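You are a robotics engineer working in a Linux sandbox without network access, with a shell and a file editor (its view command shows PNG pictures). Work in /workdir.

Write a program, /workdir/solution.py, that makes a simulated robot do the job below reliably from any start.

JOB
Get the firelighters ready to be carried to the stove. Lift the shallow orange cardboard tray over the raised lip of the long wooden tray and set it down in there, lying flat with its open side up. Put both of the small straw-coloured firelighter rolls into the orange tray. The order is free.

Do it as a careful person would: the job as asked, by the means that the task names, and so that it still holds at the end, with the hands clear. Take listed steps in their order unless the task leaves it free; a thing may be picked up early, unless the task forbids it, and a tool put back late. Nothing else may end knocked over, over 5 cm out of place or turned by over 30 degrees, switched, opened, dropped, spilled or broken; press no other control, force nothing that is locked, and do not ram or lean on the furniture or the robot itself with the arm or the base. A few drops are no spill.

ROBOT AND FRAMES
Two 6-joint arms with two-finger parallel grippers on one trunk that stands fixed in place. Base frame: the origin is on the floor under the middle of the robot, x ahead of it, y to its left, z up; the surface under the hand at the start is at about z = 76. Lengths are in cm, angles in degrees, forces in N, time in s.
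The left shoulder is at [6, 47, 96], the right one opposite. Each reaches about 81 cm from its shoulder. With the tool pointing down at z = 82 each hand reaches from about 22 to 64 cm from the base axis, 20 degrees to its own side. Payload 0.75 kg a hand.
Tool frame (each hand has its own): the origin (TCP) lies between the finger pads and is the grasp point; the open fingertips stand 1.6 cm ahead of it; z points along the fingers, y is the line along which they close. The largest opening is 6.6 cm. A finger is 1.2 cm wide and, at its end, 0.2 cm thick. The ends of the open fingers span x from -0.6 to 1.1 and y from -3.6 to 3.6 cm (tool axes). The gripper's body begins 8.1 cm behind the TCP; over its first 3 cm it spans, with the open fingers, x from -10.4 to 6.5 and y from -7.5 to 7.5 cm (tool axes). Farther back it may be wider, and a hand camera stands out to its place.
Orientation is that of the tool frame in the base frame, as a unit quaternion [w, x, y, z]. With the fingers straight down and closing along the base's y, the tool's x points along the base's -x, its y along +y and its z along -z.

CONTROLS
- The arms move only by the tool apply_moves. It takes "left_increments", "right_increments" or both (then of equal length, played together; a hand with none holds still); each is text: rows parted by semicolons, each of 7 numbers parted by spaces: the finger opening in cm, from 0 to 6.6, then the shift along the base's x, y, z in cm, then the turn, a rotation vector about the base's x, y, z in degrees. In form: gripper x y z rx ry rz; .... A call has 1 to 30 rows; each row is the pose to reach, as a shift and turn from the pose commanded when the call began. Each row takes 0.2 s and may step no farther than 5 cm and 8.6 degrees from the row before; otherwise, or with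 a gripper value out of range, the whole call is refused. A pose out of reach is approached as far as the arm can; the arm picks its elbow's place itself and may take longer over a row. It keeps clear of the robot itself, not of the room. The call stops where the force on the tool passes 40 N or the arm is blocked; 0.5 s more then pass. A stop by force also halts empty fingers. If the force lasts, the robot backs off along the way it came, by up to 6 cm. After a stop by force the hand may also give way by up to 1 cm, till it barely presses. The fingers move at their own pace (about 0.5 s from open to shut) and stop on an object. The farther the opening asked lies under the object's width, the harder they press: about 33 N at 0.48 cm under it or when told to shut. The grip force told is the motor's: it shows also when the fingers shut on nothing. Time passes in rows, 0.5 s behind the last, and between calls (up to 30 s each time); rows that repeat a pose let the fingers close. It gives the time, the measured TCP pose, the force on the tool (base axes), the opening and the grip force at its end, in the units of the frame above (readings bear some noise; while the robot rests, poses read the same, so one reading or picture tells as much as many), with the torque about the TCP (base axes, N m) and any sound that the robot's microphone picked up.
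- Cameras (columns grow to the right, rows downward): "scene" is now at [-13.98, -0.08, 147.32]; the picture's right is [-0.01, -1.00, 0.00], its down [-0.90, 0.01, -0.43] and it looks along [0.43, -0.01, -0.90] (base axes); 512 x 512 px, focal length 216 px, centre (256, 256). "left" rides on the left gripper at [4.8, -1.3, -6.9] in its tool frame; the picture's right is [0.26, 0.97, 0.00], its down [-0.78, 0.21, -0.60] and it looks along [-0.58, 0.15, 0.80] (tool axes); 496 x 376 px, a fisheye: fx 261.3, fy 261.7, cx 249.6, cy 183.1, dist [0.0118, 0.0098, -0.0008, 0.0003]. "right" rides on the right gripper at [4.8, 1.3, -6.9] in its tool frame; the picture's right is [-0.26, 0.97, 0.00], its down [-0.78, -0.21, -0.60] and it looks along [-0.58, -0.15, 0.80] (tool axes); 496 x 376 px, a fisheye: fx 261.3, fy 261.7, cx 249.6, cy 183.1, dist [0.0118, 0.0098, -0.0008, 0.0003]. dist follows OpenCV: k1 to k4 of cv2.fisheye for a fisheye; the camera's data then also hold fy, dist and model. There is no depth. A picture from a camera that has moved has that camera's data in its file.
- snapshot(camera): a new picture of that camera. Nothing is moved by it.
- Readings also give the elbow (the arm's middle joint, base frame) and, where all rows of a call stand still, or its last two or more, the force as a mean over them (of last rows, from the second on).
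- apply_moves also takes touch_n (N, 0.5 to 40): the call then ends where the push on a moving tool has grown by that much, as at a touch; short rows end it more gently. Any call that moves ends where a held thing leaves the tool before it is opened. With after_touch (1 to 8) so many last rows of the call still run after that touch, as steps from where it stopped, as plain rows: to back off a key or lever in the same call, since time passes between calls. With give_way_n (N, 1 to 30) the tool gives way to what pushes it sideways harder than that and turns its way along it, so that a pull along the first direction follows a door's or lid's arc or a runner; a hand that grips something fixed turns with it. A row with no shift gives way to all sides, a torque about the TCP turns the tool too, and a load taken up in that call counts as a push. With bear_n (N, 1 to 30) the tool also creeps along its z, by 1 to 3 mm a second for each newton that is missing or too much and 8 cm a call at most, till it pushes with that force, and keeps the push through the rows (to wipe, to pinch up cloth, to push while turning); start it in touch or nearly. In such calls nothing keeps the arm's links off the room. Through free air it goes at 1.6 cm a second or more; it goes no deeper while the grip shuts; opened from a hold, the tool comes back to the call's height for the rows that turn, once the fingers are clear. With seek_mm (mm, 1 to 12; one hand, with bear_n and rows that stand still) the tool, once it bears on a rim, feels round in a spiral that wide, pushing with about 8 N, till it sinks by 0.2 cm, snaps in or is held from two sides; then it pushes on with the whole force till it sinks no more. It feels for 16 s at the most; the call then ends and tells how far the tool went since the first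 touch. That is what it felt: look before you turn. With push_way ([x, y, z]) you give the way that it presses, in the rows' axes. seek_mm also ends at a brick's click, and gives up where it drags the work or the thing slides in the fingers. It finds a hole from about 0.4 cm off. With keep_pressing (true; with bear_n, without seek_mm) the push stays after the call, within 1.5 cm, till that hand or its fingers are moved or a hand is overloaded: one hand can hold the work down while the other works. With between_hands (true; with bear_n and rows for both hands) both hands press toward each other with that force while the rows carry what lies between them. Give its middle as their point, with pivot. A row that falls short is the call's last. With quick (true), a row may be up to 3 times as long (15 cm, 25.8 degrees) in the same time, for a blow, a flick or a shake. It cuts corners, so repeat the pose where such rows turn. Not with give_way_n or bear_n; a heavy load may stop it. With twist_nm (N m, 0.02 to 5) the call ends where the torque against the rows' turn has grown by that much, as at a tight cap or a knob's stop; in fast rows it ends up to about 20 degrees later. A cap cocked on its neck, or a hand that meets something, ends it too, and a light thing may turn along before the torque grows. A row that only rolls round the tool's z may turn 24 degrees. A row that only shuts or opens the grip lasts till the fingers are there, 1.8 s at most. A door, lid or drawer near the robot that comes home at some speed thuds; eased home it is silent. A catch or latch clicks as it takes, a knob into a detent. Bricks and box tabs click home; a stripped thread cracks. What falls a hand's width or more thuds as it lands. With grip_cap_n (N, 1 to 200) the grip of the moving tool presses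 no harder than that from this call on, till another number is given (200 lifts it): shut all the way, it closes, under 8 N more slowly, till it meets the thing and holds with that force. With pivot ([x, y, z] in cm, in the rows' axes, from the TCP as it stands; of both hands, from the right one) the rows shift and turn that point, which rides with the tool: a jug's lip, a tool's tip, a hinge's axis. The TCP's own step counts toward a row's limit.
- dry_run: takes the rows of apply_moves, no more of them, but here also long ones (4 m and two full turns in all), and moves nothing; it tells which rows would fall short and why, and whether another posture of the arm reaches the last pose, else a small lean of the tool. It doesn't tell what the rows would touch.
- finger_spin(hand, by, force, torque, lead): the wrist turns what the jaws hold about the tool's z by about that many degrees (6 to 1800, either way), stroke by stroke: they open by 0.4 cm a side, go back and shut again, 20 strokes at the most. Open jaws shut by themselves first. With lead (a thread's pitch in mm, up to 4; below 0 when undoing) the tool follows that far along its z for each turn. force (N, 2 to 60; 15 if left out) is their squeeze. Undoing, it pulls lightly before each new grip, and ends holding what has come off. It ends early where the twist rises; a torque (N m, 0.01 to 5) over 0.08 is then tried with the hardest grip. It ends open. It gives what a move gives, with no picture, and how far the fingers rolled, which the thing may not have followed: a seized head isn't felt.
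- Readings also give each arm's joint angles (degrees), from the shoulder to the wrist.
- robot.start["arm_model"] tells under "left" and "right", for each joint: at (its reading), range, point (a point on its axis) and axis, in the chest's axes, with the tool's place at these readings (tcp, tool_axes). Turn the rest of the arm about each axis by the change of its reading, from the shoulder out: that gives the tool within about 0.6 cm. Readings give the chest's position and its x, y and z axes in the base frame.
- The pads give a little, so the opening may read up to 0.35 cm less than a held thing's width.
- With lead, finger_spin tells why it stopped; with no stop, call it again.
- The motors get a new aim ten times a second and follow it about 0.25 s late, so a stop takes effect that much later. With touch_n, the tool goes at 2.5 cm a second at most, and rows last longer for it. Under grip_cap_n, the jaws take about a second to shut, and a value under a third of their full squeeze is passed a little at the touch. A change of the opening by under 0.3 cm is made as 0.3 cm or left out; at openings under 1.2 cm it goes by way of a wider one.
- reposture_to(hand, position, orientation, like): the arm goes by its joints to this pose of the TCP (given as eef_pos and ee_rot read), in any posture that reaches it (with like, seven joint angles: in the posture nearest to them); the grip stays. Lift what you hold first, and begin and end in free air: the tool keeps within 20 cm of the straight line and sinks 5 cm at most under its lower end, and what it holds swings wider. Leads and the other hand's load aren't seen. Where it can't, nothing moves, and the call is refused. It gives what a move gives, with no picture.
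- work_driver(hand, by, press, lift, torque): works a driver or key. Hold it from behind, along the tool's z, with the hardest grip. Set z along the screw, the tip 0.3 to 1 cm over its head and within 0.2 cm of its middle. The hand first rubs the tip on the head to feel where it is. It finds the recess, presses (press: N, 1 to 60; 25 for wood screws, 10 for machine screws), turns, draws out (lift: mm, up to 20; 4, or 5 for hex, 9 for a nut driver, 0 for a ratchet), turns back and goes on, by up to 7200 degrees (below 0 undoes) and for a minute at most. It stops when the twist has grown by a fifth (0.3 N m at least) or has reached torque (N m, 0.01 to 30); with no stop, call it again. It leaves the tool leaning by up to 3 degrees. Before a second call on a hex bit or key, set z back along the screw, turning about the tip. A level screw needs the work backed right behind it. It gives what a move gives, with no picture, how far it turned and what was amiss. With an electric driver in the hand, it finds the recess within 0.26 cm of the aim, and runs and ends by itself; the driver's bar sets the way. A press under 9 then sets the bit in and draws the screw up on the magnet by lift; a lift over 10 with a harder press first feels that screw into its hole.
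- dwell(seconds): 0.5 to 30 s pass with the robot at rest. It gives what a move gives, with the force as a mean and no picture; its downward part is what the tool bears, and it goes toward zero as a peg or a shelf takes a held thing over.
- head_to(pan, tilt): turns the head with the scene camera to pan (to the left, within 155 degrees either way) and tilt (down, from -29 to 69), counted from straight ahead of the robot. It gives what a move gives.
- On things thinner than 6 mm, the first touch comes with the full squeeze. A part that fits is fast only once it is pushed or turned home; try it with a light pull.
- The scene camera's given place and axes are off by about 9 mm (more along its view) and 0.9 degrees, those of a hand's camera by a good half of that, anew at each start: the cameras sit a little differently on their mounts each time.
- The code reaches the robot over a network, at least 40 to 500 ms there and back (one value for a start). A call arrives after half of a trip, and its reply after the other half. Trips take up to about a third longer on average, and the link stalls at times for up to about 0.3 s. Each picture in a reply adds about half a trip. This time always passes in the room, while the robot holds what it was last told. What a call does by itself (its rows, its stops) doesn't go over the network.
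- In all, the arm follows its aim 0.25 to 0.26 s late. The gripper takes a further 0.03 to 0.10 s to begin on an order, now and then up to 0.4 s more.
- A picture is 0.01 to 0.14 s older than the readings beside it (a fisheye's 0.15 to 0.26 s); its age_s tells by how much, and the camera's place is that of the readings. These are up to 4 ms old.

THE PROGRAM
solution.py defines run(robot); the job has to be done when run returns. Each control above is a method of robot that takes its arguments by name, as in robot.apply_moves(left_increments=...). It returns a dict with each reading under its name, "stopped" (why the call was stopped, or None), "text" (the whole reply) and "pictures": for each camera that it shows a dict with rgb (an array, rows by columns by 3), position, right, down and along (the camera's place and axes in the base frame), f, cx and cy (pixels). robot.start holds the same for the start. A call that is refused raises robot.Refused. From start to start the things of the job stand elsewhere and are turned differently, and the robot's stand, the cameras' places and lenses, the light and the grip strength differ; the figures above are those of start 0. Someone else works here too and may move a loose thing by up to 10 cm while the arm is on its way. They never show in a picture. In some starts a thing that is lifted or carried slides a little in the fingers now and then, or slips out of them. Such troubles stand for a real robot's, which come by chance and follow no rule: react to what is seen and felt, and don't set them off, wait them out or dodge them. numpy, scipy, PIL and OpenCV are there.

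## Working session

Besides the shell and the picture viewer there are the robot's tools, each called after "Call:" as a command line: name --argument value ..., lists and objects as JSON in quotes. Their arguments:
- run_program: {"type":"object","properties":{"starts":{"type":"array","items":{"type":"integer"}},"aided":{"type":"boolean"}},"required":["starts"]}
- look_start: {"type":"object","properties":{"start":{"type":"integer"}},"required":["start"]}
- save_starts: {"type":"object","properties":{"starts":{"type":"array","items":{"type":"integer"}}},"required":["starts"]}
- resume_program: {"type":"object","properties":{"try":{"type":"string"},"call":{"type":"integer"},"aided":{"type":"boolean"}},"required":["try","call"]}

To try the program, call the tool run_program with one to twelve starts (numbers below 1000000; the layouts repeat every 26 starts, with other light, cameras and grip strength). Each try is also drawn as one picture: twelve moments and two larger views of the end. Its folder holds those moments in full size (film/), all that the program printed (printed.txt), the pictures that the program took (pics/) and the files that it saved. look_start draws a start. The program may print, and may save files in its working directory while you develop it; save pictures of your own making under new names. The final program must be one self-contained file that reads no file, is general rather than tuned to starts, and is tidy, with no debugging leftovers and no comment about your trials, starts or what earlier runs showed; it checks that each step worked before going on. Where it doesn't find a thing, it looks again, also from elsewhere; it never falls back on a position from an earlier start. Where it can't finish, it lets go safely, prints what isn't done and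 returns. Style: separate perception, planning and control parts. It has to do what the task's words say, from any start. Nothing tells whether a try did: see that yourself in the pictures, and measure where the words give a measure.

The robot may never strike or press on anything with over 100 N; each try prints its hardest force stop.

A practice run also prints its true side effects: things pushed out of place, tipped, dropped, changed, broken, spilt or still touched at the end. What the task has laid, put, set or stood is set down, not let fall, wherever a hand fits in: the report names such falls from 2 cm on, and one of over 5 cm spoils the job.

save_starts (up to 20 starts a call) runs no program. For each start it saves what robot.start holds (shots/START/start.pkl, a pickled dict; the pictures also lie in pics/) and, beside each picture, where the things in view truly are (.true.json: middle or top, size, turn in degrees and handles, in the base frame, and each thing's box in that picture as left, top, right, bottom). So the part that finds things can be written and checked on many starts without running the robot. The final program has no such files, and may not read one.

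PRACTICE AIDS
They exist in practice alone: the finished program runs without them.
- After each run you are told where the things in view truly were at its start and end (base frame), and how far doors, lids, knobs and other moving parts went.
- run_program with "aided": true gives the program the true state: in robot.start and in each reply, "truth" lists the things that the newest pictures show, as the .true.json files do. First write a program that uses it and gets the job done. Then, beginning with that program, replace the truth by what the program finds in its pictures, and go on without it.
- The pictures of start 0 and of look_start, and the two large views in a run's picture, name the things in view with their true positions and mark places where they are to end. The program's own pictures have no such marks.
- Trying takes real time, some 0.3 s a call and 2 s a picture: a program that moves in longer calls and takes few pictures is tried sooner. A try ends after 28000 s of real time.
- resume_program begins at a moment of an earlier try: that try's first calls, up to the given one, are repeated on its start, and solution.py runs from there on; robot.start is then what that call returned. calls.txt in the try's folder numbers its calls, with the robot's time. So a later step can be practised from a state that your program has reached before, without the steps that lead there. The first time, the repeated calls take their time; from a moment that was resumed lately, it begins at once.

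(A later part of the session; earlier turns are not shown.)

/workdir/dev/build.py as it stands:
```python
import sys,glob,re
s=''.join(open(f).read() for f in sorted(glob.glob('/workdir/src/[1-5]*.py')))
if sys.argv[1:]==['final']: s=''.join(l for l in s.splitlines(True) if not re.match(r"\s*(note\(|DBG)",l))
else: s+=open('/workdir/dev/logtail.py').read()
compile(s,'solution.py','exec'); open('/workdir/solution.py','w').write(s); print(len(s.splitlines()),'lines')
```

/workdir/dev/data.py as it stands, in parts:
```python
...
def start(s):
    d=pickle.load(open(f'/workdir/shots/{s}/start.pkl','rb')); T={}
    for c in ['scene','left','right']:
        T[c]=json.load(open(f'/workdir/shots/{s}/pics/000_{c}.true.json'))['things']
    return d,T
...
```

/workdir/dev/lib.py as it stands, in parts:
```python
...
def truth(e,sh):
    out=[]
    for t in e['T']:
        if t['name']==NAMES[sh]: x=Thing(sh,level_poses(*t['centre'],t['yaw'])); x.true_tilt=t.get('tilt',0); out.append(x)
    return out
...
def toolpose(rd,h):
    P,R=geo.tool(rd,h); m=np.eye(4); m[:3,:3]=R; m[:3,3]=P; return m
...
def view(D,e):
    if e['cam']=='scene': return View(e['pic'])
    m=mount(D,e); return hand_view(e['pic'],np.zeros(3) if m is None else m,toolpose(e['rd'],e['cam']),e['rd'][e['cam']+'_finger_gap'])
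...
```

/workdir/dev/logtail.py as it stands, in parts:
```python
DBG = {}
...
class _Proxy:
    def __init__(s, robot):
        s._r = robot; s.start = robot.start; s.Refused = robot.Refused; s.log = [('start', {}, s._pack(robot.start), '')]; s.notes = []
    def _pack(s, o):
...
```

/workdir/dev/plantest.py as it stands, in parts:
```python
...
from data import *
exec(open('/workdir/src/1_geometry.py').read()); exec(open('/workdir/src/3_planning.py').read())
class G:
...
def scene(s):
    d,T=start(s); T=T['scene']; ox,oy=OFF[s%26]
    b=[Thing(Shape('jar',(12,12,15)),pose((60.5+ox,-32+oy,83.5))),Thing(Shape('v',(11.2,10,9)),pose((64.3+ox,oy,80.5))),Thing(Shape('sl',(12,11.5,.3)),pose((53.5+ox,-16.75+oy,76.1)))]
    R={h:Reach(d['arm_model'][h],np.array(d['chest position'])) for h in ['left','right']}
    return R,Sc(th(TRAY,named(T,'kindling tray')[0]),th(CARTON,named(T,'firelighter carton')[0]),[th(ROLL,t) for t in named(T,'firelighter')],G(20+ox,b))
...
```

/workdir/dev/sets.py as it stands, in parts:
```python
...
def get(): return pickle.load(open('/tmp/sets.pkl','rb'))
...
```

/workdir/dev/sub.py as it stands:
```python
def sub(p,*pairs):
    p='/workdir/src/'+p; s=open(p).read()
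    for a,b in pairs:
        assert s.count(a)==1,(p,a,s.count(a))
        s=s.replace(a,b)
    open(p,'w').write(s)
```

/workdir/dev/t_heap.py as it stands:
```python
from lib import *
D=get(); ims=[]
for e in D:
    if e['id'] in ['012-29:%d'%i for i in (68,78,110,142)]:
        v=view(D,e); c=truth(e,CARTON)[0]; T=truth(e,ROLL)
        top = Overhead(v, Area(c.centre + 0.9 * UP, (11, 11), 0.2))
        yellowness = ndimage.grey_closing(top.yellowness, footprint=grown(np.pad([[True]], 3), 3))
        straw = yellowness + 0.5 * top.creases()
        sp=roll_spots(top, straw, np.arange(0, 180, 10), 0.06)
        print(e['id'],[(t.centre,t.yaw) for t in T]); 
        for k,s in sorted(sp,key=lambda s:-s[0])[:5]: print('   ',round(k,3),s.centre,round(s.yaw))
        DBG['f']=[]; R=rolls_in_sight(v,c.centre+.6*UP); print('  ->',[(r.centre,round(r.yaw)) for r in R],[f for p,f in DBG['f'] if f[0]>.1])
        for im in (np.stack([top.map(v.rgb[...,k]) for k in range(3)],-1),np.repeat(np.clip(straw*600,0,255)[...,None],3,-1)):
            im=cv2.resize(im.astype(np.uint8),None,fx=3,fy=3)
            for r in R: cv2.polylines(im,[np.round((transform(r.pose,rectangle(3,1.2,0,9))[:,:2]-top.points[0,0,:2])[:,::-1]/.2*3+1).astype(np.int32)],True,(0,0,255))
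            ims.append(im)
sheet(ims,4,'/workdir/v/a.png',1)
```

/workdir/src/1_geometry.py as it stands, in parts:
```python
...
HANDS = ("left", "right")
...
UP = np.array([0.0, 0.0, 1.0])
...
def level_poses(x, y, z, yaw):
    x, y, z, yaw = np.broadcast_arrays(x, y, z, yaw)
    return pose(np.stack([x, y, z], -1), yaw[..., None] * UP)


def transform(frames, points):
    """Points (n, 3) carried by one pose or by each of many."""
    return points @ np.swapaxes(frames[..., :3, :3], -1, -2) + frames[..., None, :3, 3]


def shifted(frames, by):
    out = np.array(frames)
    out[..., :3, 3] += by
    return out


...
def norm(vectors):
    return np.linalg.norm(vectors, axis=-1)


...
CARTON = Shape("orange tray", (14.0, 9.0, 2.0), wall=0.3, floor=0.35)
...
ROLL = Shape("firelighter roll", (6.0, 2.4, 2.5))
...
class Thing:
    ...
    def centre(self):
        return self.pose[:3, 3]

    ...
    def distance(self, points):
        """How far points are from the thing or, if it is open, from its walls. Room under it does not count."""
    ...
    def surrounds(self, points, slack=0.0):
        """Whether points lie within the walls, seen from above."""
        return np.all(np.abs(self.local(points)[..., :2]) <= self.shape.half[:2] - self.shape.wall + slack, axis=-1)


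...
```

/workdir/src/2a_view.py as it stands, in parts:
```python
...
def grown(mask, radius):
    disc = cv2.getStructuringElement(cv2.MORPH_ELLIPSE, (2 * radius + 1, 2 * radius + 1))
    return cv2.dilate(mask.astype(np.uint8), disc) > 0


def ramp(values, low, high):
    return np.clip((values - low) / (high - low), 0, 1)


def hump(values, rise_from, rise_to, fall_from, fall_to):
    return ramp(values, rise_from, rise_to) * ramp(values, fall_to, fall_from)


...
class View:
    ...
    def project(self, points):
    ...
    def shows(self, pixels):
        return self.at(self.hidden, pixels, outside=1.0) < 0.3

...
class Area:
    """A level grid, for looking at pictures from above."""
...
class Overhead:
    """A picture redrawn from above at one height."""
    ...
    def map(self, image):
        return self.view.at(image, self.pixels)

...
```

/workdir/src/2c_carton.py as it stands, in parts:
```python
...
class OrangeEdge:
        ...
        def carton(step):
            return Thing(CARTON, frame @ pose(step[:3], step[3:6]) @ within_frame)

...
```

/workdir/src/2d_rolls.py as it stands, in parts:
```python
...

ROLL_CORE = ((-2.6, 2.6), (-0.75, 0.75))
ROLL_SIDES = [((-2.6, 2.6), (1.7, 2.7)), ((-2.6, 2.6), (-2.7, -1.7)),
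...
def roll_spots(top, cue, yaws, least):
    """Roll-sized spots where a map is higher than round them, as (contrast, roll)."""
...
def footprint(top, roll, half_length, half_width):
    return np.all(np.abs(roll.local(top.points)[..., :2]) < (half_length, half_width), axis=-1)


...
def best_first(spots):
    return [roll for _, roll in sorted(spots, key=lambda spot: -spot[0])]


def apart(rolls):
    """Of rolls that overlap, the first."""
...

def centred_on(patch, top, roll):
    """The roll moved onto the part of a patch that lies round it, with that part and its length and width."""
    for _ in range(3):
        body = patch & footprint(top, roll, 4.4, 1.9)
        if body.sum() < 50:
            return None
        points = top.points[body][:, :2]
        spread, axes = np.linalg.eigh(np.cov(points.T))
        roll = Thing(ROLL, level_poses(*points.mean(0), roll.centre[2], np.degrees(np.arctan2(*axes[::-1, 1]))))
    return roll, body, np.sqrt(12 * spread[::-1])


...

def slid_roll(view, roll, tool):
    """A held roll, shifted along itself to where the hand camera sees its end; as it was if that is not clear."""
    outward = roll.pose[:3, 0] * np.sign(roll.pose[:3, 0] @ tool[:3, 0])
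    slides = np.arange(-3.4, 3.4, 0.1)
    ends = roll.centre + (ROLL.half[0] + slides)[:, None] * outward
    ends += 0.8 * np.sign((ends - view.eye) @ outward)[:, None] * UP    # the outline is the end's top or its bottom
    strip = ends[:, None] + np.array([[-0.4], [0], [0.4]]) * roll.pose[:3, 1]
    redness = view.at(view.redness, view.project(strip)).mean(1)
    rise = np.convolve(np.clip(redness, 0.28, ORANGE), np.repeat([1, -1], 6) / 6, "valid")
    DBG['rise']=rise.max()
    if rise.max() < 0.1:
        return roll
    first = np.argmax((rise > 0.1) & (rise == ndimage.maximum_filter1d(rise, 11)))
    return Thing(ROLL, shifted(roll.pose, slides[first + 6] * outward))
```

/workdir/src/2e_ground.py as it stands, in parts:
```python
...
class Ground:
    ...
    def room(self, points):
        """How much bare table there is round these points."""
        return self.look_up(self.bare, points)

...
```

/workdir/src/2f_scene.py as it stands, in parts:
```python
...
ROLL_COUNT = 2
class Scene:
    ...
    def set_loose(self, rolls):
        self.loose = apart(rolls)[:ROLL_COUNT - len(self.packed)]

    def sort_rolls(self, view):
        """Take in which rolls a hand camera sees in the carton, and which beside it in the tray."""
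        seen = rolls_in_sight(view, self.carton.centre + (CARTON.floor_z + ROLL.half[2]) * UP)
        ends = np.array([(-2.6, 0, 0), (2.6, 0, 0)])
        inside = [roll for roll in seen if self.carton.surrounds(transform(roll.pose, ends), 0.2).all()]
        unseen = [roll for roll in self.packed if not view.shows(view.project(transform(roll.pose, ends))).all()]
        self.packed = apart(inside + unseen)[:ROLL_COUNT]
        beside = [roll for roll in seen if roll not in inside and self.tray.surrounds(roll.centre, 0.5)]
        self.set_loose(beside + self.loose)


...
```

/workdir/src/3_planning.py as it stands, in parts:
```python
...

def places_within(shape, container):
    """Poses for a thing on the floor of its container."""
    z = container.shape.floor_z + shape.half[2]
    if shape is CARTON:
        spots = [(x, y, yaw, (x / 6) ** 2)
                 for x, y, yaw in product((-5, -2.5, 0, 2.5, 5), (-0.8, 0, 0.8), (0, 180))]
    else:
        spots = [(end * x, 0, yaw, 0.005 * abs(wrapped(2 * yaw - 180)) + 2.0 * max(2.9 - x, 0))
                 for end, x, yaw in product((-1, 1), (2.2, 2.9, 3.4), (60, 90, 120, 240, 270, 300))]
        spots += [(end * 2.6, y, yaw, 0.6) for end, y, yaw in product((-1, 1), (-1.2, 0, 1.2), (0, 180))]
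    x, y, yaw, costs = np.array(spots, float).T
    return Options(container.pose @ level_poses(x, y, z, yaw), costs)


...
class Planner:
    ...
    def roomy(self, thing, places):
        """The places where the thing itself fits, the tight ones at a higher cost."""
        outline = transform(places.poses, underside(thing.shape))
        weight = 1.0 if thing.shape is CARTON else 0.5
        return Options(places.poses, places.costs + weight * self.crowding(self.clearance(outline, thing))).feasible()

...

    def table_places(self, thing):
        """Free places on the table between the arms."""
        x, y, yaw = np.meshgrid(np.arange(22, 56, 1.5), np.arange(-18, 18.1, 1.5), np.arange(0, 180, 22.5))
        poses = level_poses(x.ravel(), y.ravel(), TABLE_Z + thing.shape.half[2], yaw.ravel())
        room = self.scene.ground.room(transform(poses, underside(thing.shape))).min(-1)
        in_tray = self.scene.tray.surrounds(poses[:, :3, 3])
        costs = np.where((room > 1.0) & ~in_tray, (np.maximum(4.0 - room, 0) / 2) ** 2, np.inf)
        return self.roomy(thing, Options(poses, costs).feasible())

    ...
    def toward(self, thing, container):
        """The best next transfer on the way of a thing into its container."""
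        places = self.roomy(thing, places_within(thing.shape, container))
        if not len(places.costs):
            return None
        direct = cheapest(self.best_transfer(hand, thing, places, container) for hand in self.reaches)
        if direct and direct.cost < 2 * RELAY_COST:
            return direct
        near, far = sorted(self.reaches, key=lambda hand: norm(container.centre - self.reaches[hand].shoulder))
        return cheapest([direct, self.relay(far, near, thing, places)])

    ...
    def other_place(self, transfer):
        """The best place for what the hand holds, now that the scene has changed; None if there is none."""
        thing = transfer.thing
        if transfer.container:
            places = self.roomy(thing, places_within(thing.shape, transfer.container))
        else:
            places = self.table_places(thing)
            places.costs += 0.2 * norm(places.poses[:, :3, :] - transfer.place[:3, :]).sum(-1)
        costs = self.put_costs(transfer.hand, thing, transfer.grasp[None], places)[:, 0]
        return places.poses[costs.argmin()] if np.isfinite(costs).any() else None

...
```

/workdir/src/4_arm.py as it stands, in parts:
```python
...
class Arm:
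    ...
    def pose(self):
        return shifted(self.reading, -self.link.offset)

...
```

View /workdir/v/a.png

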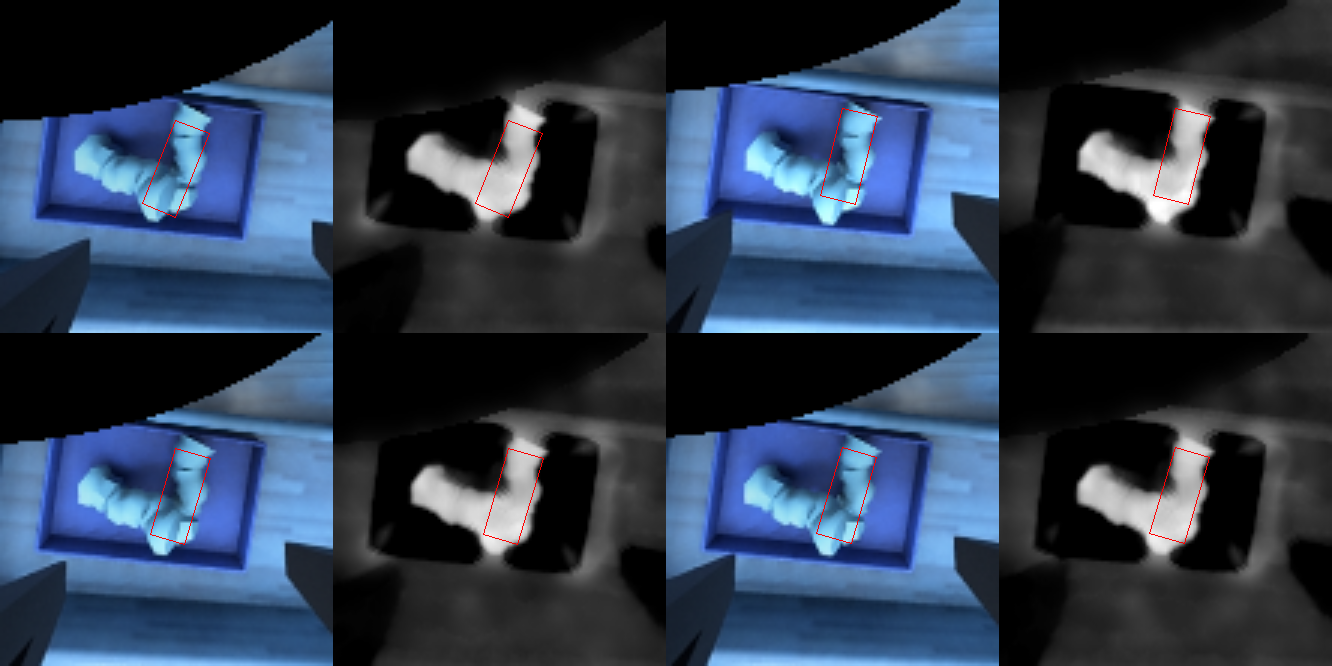

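```bash
cd /workdir && PYTHONPATH=dev python - <<'E'
from sub import sub
s=open('src/2d_rolls.py').read()
a=s.index('def centred_on'); b=s.index('def slid_roll')
new='''def roll_on(top, body):
    """The roll that covers a patch, and the patch's length and width."""
    points = top.points[body]
    spread, axes = np.linalg.eigh(np.cov(points[:, :2].T))
    roll = Thing(ROLL, level_poses(*points.mean(0), np.degrees(np.arctan2(*axes[::-1, 1]))))
    return roll, np.sqrt(12 * np.abs(spread[::-1]))


def halves(top, blob):
    """The two most roll-shaped parts into which a straight cut divides a patch."""
    cuts = []
    for angle, share in product(np.radians(np.arange(0, 180, 10)), (42, 50, 58)):
        across = top.points @ (np.cos(angle), np.sin(angle), 0)
        side = across < np.percentile(across[blob], share)
        cuts.append((blob & side, blob & ~side))
    return min(cuts, key=lambda parts: sum(norm((roll_on(top, part)[1] - (6.8, 2.2)) / (3, 1)) for part in parts))


def straw_patches(top, straw):
    """Guesses at the rolls in a map, as (contrast, patch, roll); two that touch each other are cut apart."""
    for contrast, spot in roll_spots(top, straw, np.arange(0, 180, 10), 0.06):
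        core = footprint(top, spot, 2.6, 0.75)
        patch = ndimage.binary_opening((straw > straw[core].mean() - 0.45 * contrast) & top.seen, np.ones((3, 3)))
        yield contrast, patch, spot
        blob = ndimage.binary_propagation(patch & core, mask=patch)
        if contrast > 0.16 and 23 < blob.sum() * top.area.cell ** 2 < 42:
            for half in halves(top, blob):
                yield contrast, half | patch & ~blob, roll_on(top, half)[0]


def rolls_in_sight(view, middle):
    """The rolls that a hand camera sees round this point, taken to lie at its height; the clearest first."""
    top = Overhead(view, Area(middle + 0.3 * UP, (11, 11), 0.2))
    yellowness = ndimage.grey_closing(top.yellowness, footprint=grown(np.pad([[True]], 3), 3))    # fills highlights
    redness, creases = top.map(view.redness), top.creases()
    found = []
    for contrast, patch, roll in straw_patches(top, yellowness + 0.5 * creases):
        for _ in range(3):
            body = patch & footprint(top, roll, 4.4, 1.9)
            roll, (length, width) = roll_on(top, body) if body.sum() > 50 else (roll, (0, 0))
        if not length:
            continue
        core = footprint(top, roll, 2.6, 0.7)
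        ring = footprint(top, roll, 5.5, 3.4) & ~footprint(top, roll, 4.4, 1.9)
        colour = ramp(np.median(yellowness[body]), 0.06, 0.11) * hump(np.median(redness[body]), -0.05, 0.05, 0.40, 0.48)
        size = hump(length, 4.5, 5.8, 8.5, 9.8) * hump(width, 1.3, 1.8, 2.5, 3.2)
        lumpy = ramp(np.percentile(creases[core], 15), 0.12, 0.22)
        alone = ramp(contrast, 0.06, 0.12) * ramp(patch[core].mean(), 0.55, 0.9) * ramp(patch[ring].mean(), 0.5, 0.05)
        likeness = colour * size * lumpy * alone
        DBG.setdefault('f',[]).append((roll.centre[:2],np.array([likeness,contrast,length,width,colour,lumpy,alone])))
        if likeness > 0.32:
            found.append((likeness * contrast, Thing(ROLL, shifted(roll.pose, -0.3 * UP), measured=True)))
    return apart(best_first(found))


def leans_on(roll, other):
    """Whether a roll meets another with its end, and so may lie on top of it."""
    crosswise = abs(roll.pose[:3, 0] @ other.pose[:3, 0]) < 0.9
    return crosswise and min(b.distance(transform(a.pose, ROLL_ENDS)).min() for a, b in ((roll, other), (other, roll))) < 0.7


'''
s=s[:a]+new+s[b:]
s=s.replace('''ROLL_CORE = ''','''ROLL_ENDS = np.array([(-2.6, 0, 0), (2.6, 0, 0)])
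ROLL_CORE = ''')
open('src/2d_rolls.py','w').write(s)
E
cd dev && python t_heap.py | grep -v '^    ' && time python t_roll3.py | cut -c1-200
```

```text
012-29:68 [(array([41.9,  2.9, 79.9]), np.float64(76.0)), (array([41.5,  6.3, 78.5]), np.float64(-9.999999999999998))]
  -> [(array([41.53,  5.08, 78.4 ]), 168), (array([42.46,  1.04, 78.4 ]), 54)] [array([0.34, 0.22, 7.55, 2.95, 1.  , 1.  , 0.93]), array([0.97, 0.22, 6.71, 2.52, 1.  , 1.  , 1.  ]), array([1.  , 0.22, 7.  , 2.33, 1.  , 1.  , 1.  ]), array([0.26, 0.23, 8.07, 3.  , 1.  , 1.  , 0.91]), array([0.95, 0.23, 6.73, 2.54, 1.  , 1.  , 1.  ]), array([1.  , 0.23, 7.05, 2.34, 1.  , 1.  , 1.  ]), array([0.98, 0.23, 6.7 , 2.51, 1.  , 1.  , 1.  ]), array([1.  , 0.23, 7.  , 2.32, 1.  , 1.  , 1.  ])]
012-29:78 [(array([41.9,  2.9, 79.9]), np.float64(76.0)), (array([41.5,  6.3, 78.5]), np.float64(-9.999999999999998))]
  -> [(array([42.53,  1.39, 78.4 ]), 52), (array([41.4 ,  5.26, 78.4 ]), 170)] [array([0.5 , 0.22, 8.4 , 2.77, 1.  , 1.  , 0.83]), array([0.5 , 0.22, 8.  , 2.85, 1.  , 1.  , 1.  ]), array([1.  , 0.22, 6.96, 2.33, 1.  , 1.  , 1.  ]), array([0.55, 0.24, 8.01, 2.81, 1.  , 1.  , 1.  ]), array([0.72, 0.24, 8.18, 2.7 , 1.  , 1.  , 1.  ]), array([0.26, 0.25, 7.98, 3.  , 1.  , 1.  , 0.9 ]), array([1.  , 0.25, 7.07, 2.32, 1.  , 1.  , 1.  ]), array([1.  , 0.25, 6.97, 2.34, 1.  , 1.  , 1.  ]), array([0.25, 0.24, 7.47, 3.02, 1.  , 1.  , 0.93]), array([1.  , 0.24, 7.08, 2.3 , 1.  , 1.  , 1.  ]), array([1.  , 0.24, 6.86, 2.35, 1.  , 1.  , 1.  ])]
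012-29:110 [(array([41.9,  2.9, 79.9]), np.float64(76.0)), (array([41.5,  6.3, 78.5]), np.float64(-9.999999999999998))]
  -> [(array([42.49,  1.35, 78.4 ]), 53), (array([41.37,  5.24, 78.4 ]), 170)] [array([0.57, 0.2 , 8.04, 2.76, 1.  , 1.  , 0.9 ]), array([0.75, 0.2 , 7.61, 2.67, 1.  , 1.  , 1.  ]), array([1.  , 0.2 , 6.67, 2.15, 1.  , 1.  , 1.  ]), array([0.12, 0.22, 8.07, 3.1 , 1.  , 1.  , 0.88]), array([0.51, 0.22, 7.97, 2.84, 1.  , 1.  , 1.  ]), array([1.  , 0.22, 6.92, 2.3 , 1.  , 1.  , 1.  ]), array([0.28, 0.23, 8.01, 2.98, 1.  , 1.  , 0.9 ]), array([1.  , 0.23, 6.95, 2.35, 1.  , 1.  , 1.  ]), array([1.  , 0.23, 6.79, 2.35, 1.  , 1.  , 1.  ])]
012-29:142 [(array([41.9,  2.9, 79.9]), np.float64(76.0)), (array([41.5,  6.3, 78.5]), np.float64(-9.999999999999998))]
  -> [(array([42.45,  1.31, 78.4 ]), 53), (array([41.32,  5.25, 78.4 ]), 171)] [array([0.59, 0.21, 8.13, 2.74, 1.  , 1.  , 0.9 ]), array([0.71, 0.21, 7.64, 2.7 , 1.  , 1.  , 1.  ]), array([1.  , 0.21, 6.73, 2.15, 1.  , 1.  , 1.  ]), array([0.54, 0.22, 7.89, 2.82, 1.  , 1.  , 1.  ]), array([0.81, 0.22, 8.16, 2.63, 1.  , 1.  , 1.  ]), array([0.34, 0.23, 8.11, 2.94, 1.  , 1.  , 0.91]), array([1.  , 0.23, 7.  , 2.39, 1.  , 1.  , 1.  ]), array([1.  , 0.23, 6.93, 2.36, 1.  , 1.  , 1.  ]), array([0.18, 0.22, 7.42, 3.06, 1.  , 1.  , 0.92]), array([1.  , 0.22, 6.96, 2.34, 1.  , 1.  , 1.  ]), array([1.  , 0.22, 6.89, 2.33, 1.  , 1.  , 1.  ])]
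313 3 2
[[  0.397   0.103   5.804   1.68    0.756   0.456   0.591  -1.394  -2.509 -23.57 ]
 [  0.74    0.127   6.329   1.947   1.      1.      0.894  -1.014  -1.543 -10.115]
 [  1.      0.144   6.537   2.041   1.      1.      1.     -0.774  -1.117  -6.372]
 [  1.      0.196   6.887   2.162   1.      1.      1.     -0.062  -0.099  -1.799]
 [  1.      0.302   7.351   2.292   1.      1.      1.      0.464   0.944   1.614]
 [  1.      0.319   7.862   2.414   1.      1.      1.      0.777   1.215   4.167]
 [  1.      0.36    8.407   2.611   1.      1.      1.      1.228   1.922  10.733]]
[[0.386 0.115 6.042 2.409 1.    0.474 0.862]
 [0.413 0.137 6.213 2.419 1.    0.5   0.866]
 [0.521 0.227 6.898 2.461 1.    0.605 0.884]
 [0.673 0.235 7.881 2.558 1.    0.764 0.915]
 [0.71  0.238 8.127 2.582 1.    0.804 0.923]]
T ('008-4:123', array([ 0.397,  0.106,  8.359,  2.417,  1.   ,  0.672,  0.591, -0.583,  0.111, -2.672]))
T ('009-14:18', array([0.456, 0.126, 7.35 , 1.988, 1.   , 0.456, 1.   , 0.15 , 0.888, 1.62 ]))
T ('008-4:129', array([ 0.561,  0.129,  7.033,  2.611,  1.   ,  1.   ,  0.667, -0.381, -0.074,  5.578]))
T ('012-16:76', array([ 0.659,  0.153,  7.352,  2.195,  1.   ,  0.659,  1.   , -1.139, -1.698, -1.779]))
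F ('005-7:38', array([0.71 , 0.115, 8.127, 2.461, 1.   , 0.804, 0.884]), array([21.316,  6.041, 77.3  ]))
F ('008-9:142', array([0.521, 0.227, 6.898, 2.409, 1.   , 0.605, 0.862]), array([60.266, 22.49 , 77.25 ]))
F ('009-32:30', array([0.386, 0.238, 6.042, 2.582, 1.   , 0.474, 0.923]), array([49.84 , 34.283, 77.25 ]))
M 005-7:38 [0.674 0.12  8.211 2.288 1.    0.691 0.975]
M 010-32:59 [0.25  0.096 6.196 2.431 1.    1.    0.25 ]
real	0m35.882s
user	1m8.838s
sys	0m0.698s
```

View /workdir/v/a.png

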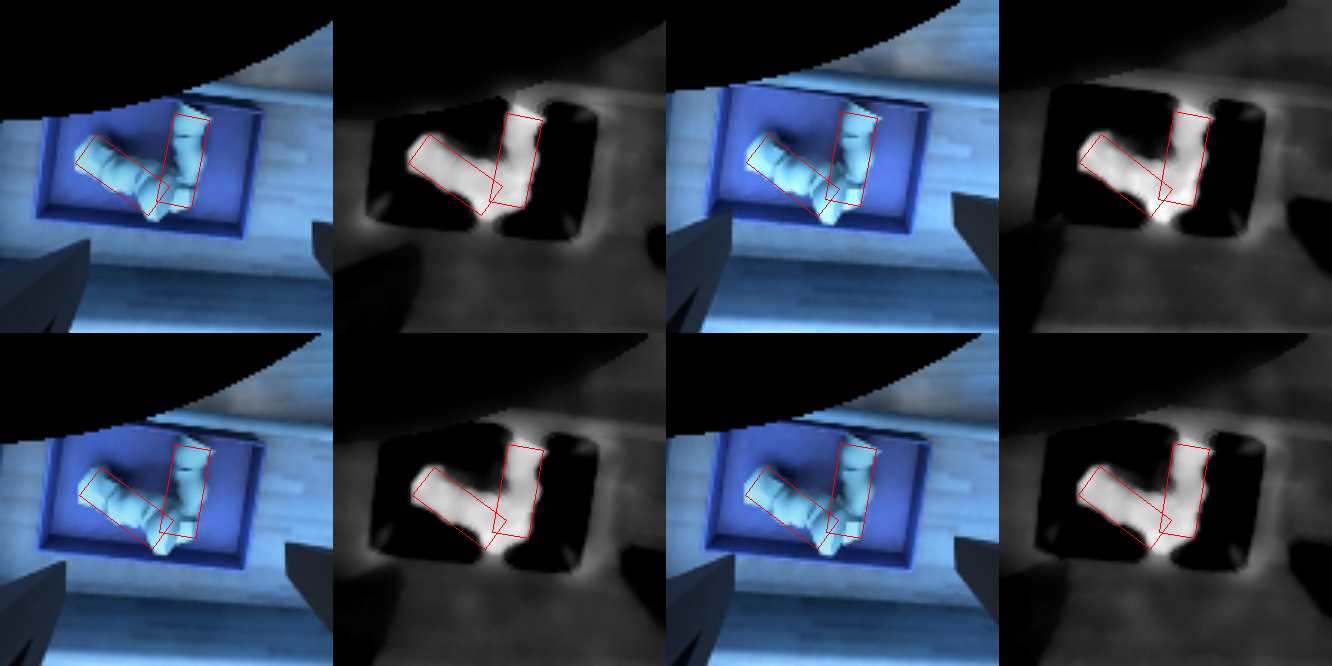

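```bash
cd /workdir && PYTHONPATH=dev python - <<'E'
from sub import sub
sub('2d_rolls.py',
('''    """The two most roll-shaped parts into which a straight cut divides a patch."""
    cuts = []''','''    """The two roll-shaped parts into which a straight cut divides a patch; none if there is no such cut."""
    cuts = [(0.5, ())]'''),
('''        cuts.append((blob & side, blob & ~side))
    return min(cuts, key=lambda parts: sum(norm((roll_on(top, part)[1] - (6.8, 2.2)) / (3, 1)) for part in parts))
''','''        parts = (blob & side, blob & ~side)
        cuts.append((np.mean([norm((roll_on(top, part)[1] - (6.8, 2.2)) / (3, 1)) for part in parts]), parts))
    DBG.setdefault('cut',[]).append(round(float(min(c[0] for c in cuts[1:])),2))
    return min(cuts, key=lambda cut: cut[0])[1]
'''))
sub('2f_scene.py',
('''        ends = np.array([(-2.6, 0, 0), (2.6, 0, 0)])
        inside = [roll for roll in seen if self.carton.surrounds(transform(roll.pose, ends), 0.2).all()]
        unseen = [roll for roll in self.packed if not view.shows(view.project(transform(roll.pose, ends))).all()]
        self.packed = apart(inside + unseen)[:ROLL_COUNT]
        beside = [roll for roll in seen if roll not in inside and self.tray.surrounds(roll.centre, 0.5)]
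        self.set_loose(beside + self.loose)
''','''        seen.sort(key=lambda roll: min((norm(roll.centre - old.centre) for old in self.packed), default=0))
        inside = []
        for roll in seen:
            within_walls = self.carton.surrounds(transform(roll.pose, ROLL_ENDS), 0.2).all()
            if within_walls and not any(leans_on(roll, other) for other in inside):
                inside.append(roll)
        unseen = [roll for roll in self.packed if not view.shows(view.project(transform(roll.pose, ROLL_ENDS))).all()]
        self.packed = apart(inside + unseen)[:ROLL_COUNT]
        astray = [roll for roll in seen if roll not in inside and self.tray.surrounds(roll.centre, 0.5)]
        self.set_loose(astray + self.loose)
'''),
('''"""Take in which rolls a hand camera sees in the carton, and which beside it in the tray."""''','''"""Take in which rolls a hand camera sees lying properly in the carton, and which have to be taken again."""'''))
sub('3_planning.py',('''spots += [(end * 2.6, y, yaw, 0.6) for''','''spots += [(end * 2.6, y, yaw, 2.0) for'''))
E
cd dev && cat > /tmp/t.py <<'E'
import sys; sys.path.insert(0,'/workdir/dev')
from lib import *
D=get()
for e in D:
    if e['id'] in ['012-29:%d'%i for i in (68,78,110,142)]+['008-9:142','009-32:30']:
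        v=view(D,e); tp=toolpose(e['rd'],e['cam']); DBG['cut']=[]
        R=rolls_in_sight(v,np.array([*tp[:2,3],77.25]) if e['id'][:3]!='012' else truth(e,CARTON)[0].centre+.6*UP); print(e['id'],DBG['cut'],[(r.centre,round(r.yaw)) for r in R],len(R)==2 and leans_on(*R))
E
python /tmp/t.py; cat plantest.py
```

```text
008-9:142 [1.25] [] False
009-32:30 [0.8] [] False
012-29:68 [0.23, 0.25, 0.22] [(array([41.53,  5.08, 78.4 ]), 168), (array([42.46,  1.04, 78.4 ]), 54)] True
012-29:78 [0.47, 0.8, 0.16, 0.15] [(array([42.53,  1.39, 78.4 ]), 52), (array([41.4 ,  5.26, 78.4 ]), 170)] True
012-29:110 [0.31, 0.45, 0.17] [(array([42.49,  1.35, 78.4 ]), 53), (array([41.37,  5.24, 78.4 ]), 170)] True
012-29:142 [0.32, 0.69, 0.19, 0.14] [(array([42.45,  1.31, 78.4 ]), 53), (array([41.32,  5.25, 78.4 ]), 171)] True
import sys,time; sys.path.insert(0,'/workdir/dev')
from data import *
exec(open('/workdir/src/1_geometry.py').read()); exec(open('/workdir/src/3_planning.py').read())
class G:
    def __init__(s,edge,boxes): s.edge=edge; s.b=boxes
    def distance(s,p): return np.min([b.distance(p) for b in s.b],0)
    def room(s,p): return np.minimum(p[...,0]-max(s.edge,22.8), s.b[-1].distance(p*[1,1,0]))
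@dataclass
class Sc:
    tray:Thing; carton:Thing; rolls:list; ground:object
    @property
    def things(s): return [s.tray,s.carton,*s.rolls]
OFF={0:(0,0),1:(0,0),2:(5,-5),3:(0,-10),4:(5,-5),5:(0,0),6:(0,-5),7:(0,-10),8:(0,0),9:(5,-15),10:(5,5),11:(10,0),12:(10,0),13:(5,-5),14:(5,-5),15:(0,0),16:(0,0),17:(5,-5),18:(5,5),19:(15,0),20:(5,-5),21:(0,-5),22:(0,0),23:(0,-10),24:(15,-5),25:(5,-5)}
def th(sh,t): return Thing(sh,level_poses(*t['centre'],t['yaw']))
def scene(s):
    d,T=start(s); T=T['scene']; ox,oy=OFF[s%26]
    b=[Thing(Shape('jar',(12,12,15)),pose((60.5+ox,-32+oy,83.5))),Thing(Shape('v',(11.2,10,9)),pose((64.3+ox,oy,80.5))),Thing(Shape('sl',(12,11.5,.3)),pose((53.5+ox,-16.75+oy,76.1)))]
    R={h:Reach(d['arm_model'][h],np.array(d['chest position'])) for h in ['left','right']}
    return R,Sc(th(TRAY,named(T,'kindling tray')[0]),th(CARTON,named(T,'firelighter carton')[0]),[th(ROLL,t) for t in named(T,'firelighter')],G(20+ox,b))
def desc(P,t):
    if t is None: return 'NONE'
    a=t.thing.pose@t.grasp; b=t.place@t.grasp
    ca=P.clearance(transform(a,gripper_points(t.opening)),t.thing); cb=P.clearance(transform(b,gripper_points(HANDLING[t.thing.shape].release)),t.thing)
    w='' if t.thing.shape is ROLL else ('S' if abs(t.grasp[0,1])>.7 else 'L')
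    return f"{t.hand[0]}{w}{'>in' if t.container else '>(%.0f,%.0f)'%tuple(t.place[:2,3])} c{t.cost:.1f} t{norm(lean_and_heading(a)[0]):.0f} cl{min(ca,9):.1f}/{min(cb,9):.1f}"
if __name__=='__main__':
  for s in map(int,sys.argv[1:]) if sys.argv[1:] else range(26):
    R,S=scene(s); out=[]; t0=time.time()
    for thing,cont in [(S.carton,S.tray)]+[(r,S.carton) for r in S.rolls]:
        for k in range(3):
            P=Planner(R,S); t=P.toward(thing,cont); out.append(desc(P,t))
            if t is None: break
            thing.pose=t.place
            if t.container: break
        out.append('|')
    print(s,' '.join(out),'%.0fs'%(time.time()-t0),flush=True)
```

```bash
cd /workdir && PYTHONPATH=dev python - <<'E'
from sub import sub
sub('3_planning.py',
('''def places_within(shape, container):
    """Poses for a thing on the floor of its container."""''','''def places_within(shape, container, last):
    """Poses for a thing on the floor of its container. Only the last roll may lie lengthwise: it leaves no room."""'''),
('''        spots += [(end * 2.6, y, yaw, 2.0) for end, y, yaw in product((-1, 1), (-1.2, 0, 1.2), (0, 180))]
''','''        if last:
            spots += [(end * 2.7, y, yaw, 2.0) for end, y, yaw in product((-1, 1), (-1.2, 0, 1.2), (0, 180))]
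'''),
('''    def table_places(self, thing):''','''    def container_places(self, thing, container):
        return self.roomy(thing, places_within(thing.shape, container, len(self.scene.packed) == ROLL_COUNT - 1))

    def table_places(self, thing):'''),
('''        places = self.roomy(thing, places_within(thing.shape, container))
''','''        places = self.container_places(thing, container)
'''),
('''self.roomy(thing, places_within(thing.shape, transfer.container))''','''self.container_places(thing, transfer.container)'''))
E
python dev/build.py; head -80 runs/012_start29/calls.txt | tail -16
```

```text
1802 lines
65 119.5 s apply_moves
66 123.3 s apply_moves
67 126.6 s apply_moves
68 126.8 s snapshot
69 130.2 s apply_moves
70 130.4 s snapshot
71 132.8 s head_to
72 132.9 s snapshot
73 135.3 s head_to
74 135.4 s snapshot
75 137.8 s head_to
76 138.0 s snapshot
77 142.4 s apply_moves
78 142.6 s snapshot
79 144.5 s apply_moves
80 145.9 s apply_moves
```

Call:
resume_program --try "012_start29" --call 69 --aided true

```text
start 29: the program crashed; ended at 130 s after 0 calls; force stops 0; side effects: none; picture: runs/013_start29/film.png
truly, at the start (base frame, cm): firelighter carton middle [43.0, -15.0, 77.0], turned -180.0 degrees; kindling tray middle [44.1, 7.2, 78.5], turned -100.0 degrees; firelighter middle [30.0, -8.3, 77.3], turned 113.0 degrees; firelighter middle [23.8, 11.2, 77.3], turned 157.0 degrees; photo slide middle [50.0, -23.5, 76.1], turned -90.0 degrees; photo slide middle [50.0, -30.0, 76.1], turned -89.0 degrees; money jar lid middle [59.9, -42.0, 89.8], turned to -0.0 degrees (shut 0.0, open 110.0); photo slide middle [57.0, -23.5, 76.1], turned -92.0 degrees; photo slide middle [57.0, -30.0, 76.1], turned -87.0 degrees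; money jar zero button middle [63.0, -42.0, 90.9], slid to -0.0 (shut 0.0, open 0.2); counting money jar middle [60.5, -42.0, 83.0], turned -90.0 degrees; battery tester button middle [52.0, 28.0, 78.4], slid to -0.0 (shut 0.0, open 0.2); slide viewer middle [64.3, -10.0, 80.2], turned 90.0 degrees; coin middle [49.0, -51.0, 76.1], turned -30.0 degrees; battery tester middle [54.0, 30.0, 77.3], turned -90.0 degrees; rechargeable battery middle [61.0, 22.0, 76.7], turned 180.0 degrees
truly, at the end (base frame, cm): firelighter carton middle [41.9, 4.0, 77.8], turned -101.0 degrees; kindling tray middle [44.1, 7.2, 78.5], turned -100.0 degrees; firelighter middle [41.9, 2.9, 79.9], turned 76.0 degrees; firelighter middle [41.5, 6.3, 78.5], turned -10.0 degrees; lantern crank middle [33.0, 66.0, 79.4], turned to 0.0 degrees (shut 0.0, open 360.0); photo slide middle [50.0, -30.0, 76.1], turned -89.0 degrees; battery tester button middle [52.0, 28.0, 78.4], slid to -0.0 (shut 0.0, open 0.2); money jar lid middle [59.9, -42.0, 89.8], turned to -0.0 degrees (shut 0.0, open 110.0); nutcracker lever middle [55.0, 61.3, 92.8], turned to -0.0 degrees (shut 0.0, open 61.0); coin middle [49.0, -51.0, 76.1], turned -30.0 degrees; photo slide middle [50.0, -23.5, 76.1], turned -90.0 degrees; battery tester middle [54.0, 30.0, 77.3], turned -90.0 degrees; wind-up lantern middle [33.0, 73.0, 86.9], turned -90.0 degrees; coin middle [49.5, -54.6, 76.1], turned -30.0 degrees; money jar zero button middle [63.0, -42.0, 90.9], slid to -0.0 (shut 0.0, open 0.2); lantern switch middle [28.1, 73.0, 80.9], turned to -0.0 degrees (shut 0.0, open 24.0)
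truly, parts that move: money jar lid turns from 0 (shut) to 110 (open) degrees: -0 at the start, -0 to -0 on the way, -0 at the end; money jar zero button slides from 0 (shut) to 2 (open) mm: -0 at the start, -0 to -0 on the way, -0 at the end; battery tester button slides from 0 (shut) to 2 (open) mm: -0 at the start, -0 to -0 on the way, -0 at the end; lantern crank turns from 0 (shut) to 360 (open) degrees: 0 at the start, 0 to 0 on the way, 0 at the end; nutcracker lever turns from 0 (shut) to 61 (open) degrees: -0 at the start, -0 to -0 on the way, -0 at the end; lantern switch turns from 0 (shut) to 24 (open) degrees: -0 at the start, -0 to -0 on the way, -0 at the end
Traceback (most recent call last):
  File "solution.py", line 1801, in run
    try: _run(p)
         ~~~~^^^
  File "solution.py", line 1753, in run
    job = Job(robot)
  File "solution.py", line 1432, in __init__
    self.cameras = Cameras(self.link)
                   ~~~~~~~^^^^^^^^^^^
  File "solution.py", line 940, in __init__
    self.open_fingers = {hand: [link.readings["pictures"][hand]] for hand in HANDS}
                                ~~~~~~~~~~~~~~~~~~~~~~~~~^^^^^^
KeyError: 'left'
```

```bash
cd /workdir && python - <<'E'
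p='dev/logtail.py'; s=open(p).read()
s=s.replace("""        s._r = robot; s.start""","""        for h in HANDS:
            if h not in robot.start.setdefault('pictures', {}): robot.start['pictures'][h] = robot.snapshot(camera=h)['pictures'][h]
        s._r = robot; s.start""")
open(p,'w').write(s)
E
python dev/build.py
```

```text
1804 lines
```

Call:
resume_program --try "012_start29" --call 69 --aided true

```text
start 29: the program ran to its end; ended at 185 s after 35 calls; force stops 0; side effects: none; picture: runs/014_start29/film.png
truly, at the start (base frame, cm): firelighter carton middle [43.0, -15.0, 77.0], turned -180.0 degrees; kindling tray middle [44.1, 7.2, 78.5], turned -100.0 degrees; firelighter middle [30.0, -8.3, 77.3], turned 113.0 degrees; firelighter middle [23.8, 11.2, 77.3], turned 157.0 degrees; photo slide middle [50.0, -23.5, 76.1], turned -90.0 degrees; photo slide middle [50.0, -30.0, 76.1], turned -89.0 degrees; money jar lid middle [59.9, -42.0, 89.8], turned to -0.0 degrees (shut 0.0, open 110.0); photo slide middle [57.0, -23.5, 76.1], turned -92.0 degrees; photo slide middle [57.0, -30.0, 76.1], turned -87.0 degrees; money jar zero button middle [63.0, -42.0, 90.9], slid to -0.0 (shut 0.0, open 0.2); counting money jar middle [60.5, -42.0, 83.0], turned -90.0 degrees; battery tester button middle [52.0, 28.0, 78.4], slid to -0.0 (shut 0.0, open 0.2); slide viewer middle [64.3, -10.0, 80.2], turned 90.0 degrees; coin middle [49.0, -51.0, 76.1], turned -30.0 degrees; battery tester middle [54.0, 30.0, 77.3], turned -90.0 degrees; rechargeable battery middle [61.0, 22.0, 76.7], turned 180.0 degrees
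truly, at the end (base frame, cm): firelighter carton middle [41.7, 5.7, 77.8], turned -101.0 degrees; kindling tray middle [44.1, 7.2, 78.5], turned -100.0 degrees; firelighter middle [42.3, 3.3, 78.5], turned 75.0 degrees; firelighter middle [41.9, 8.8, 78.5], turned -13.0 degrees; lantern crank middle [33.0, 66.0, 79.4], turned to 0.0 degrees (shut 0.0, open 360.0); battery tester button middle [52.0, 28.0, 78.4], slid to -0.0 (shut 0.0, open 0.2); photo slide middle [50.0, -30.0, 76.1], turned -89.0 degrees; money jar lid middle [59.9, -42.0, 89.8], turned to -0.0 degrees (shut 0.0, open 110.0); coin middle [49.0, -51.0, 76.1], turned -30.0 degrees; battery tester middle [54.0, 30.0, 77.3], turned -90.0 degrees; wind-up lantern middle [33.0, 73.0, 86.9], turned -90.0 degrees; photo slide middle [50.0, -23.5, 76.1], turned -90.0 degrees; coin middle [49.5, -54.6, 76.1], turned -30.0 degrees; money jar zero button middle [63.0, -42.0, 90.9], slid to -0.0 (shut 0.0, open 0.2); tin of metal polish middle [31.0, -69.0, 77.1], turned -90.0 degrees; coin middle [53.0, -51.0, 76.1], turned -30.0 degrees
truly, parts that move: money jar lid turns from 0 (shut) to 110 (open) degrees: -0 at the start, -0 to -0 on the way, -0 at the end; money jar zero button slides from 0 (shut) to 2 (open) mm: -0 at the start, -0 to -0 on the way, -0 at the end; battery tester button slides from 0 (shut) to 2 (open) mm: -0 at the start, -0 to -0 on the way, -0 at the end; lantern crank turns from 0 (shut) to 360 (open) degrees: 0 at the start, 0 to 0 on the way, 0 at the end; nutcracker lever turns from 0 (shut) to 61 (open) degrees: -0 at the start, -0 to -0 on the way, -0 at the end; lantern switch turns from 0 (shut) to 24 (open) degrees: -0 at the start, -0 to -0 on the way, -0 at the end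; slide viewer switch turns from 0 (shut) to 24 (open) degrees: -0 at the start, -0 to -0 on the way, -0 at the end
Done: the orange tray lies in the wooden tray with both rolls in it.
```

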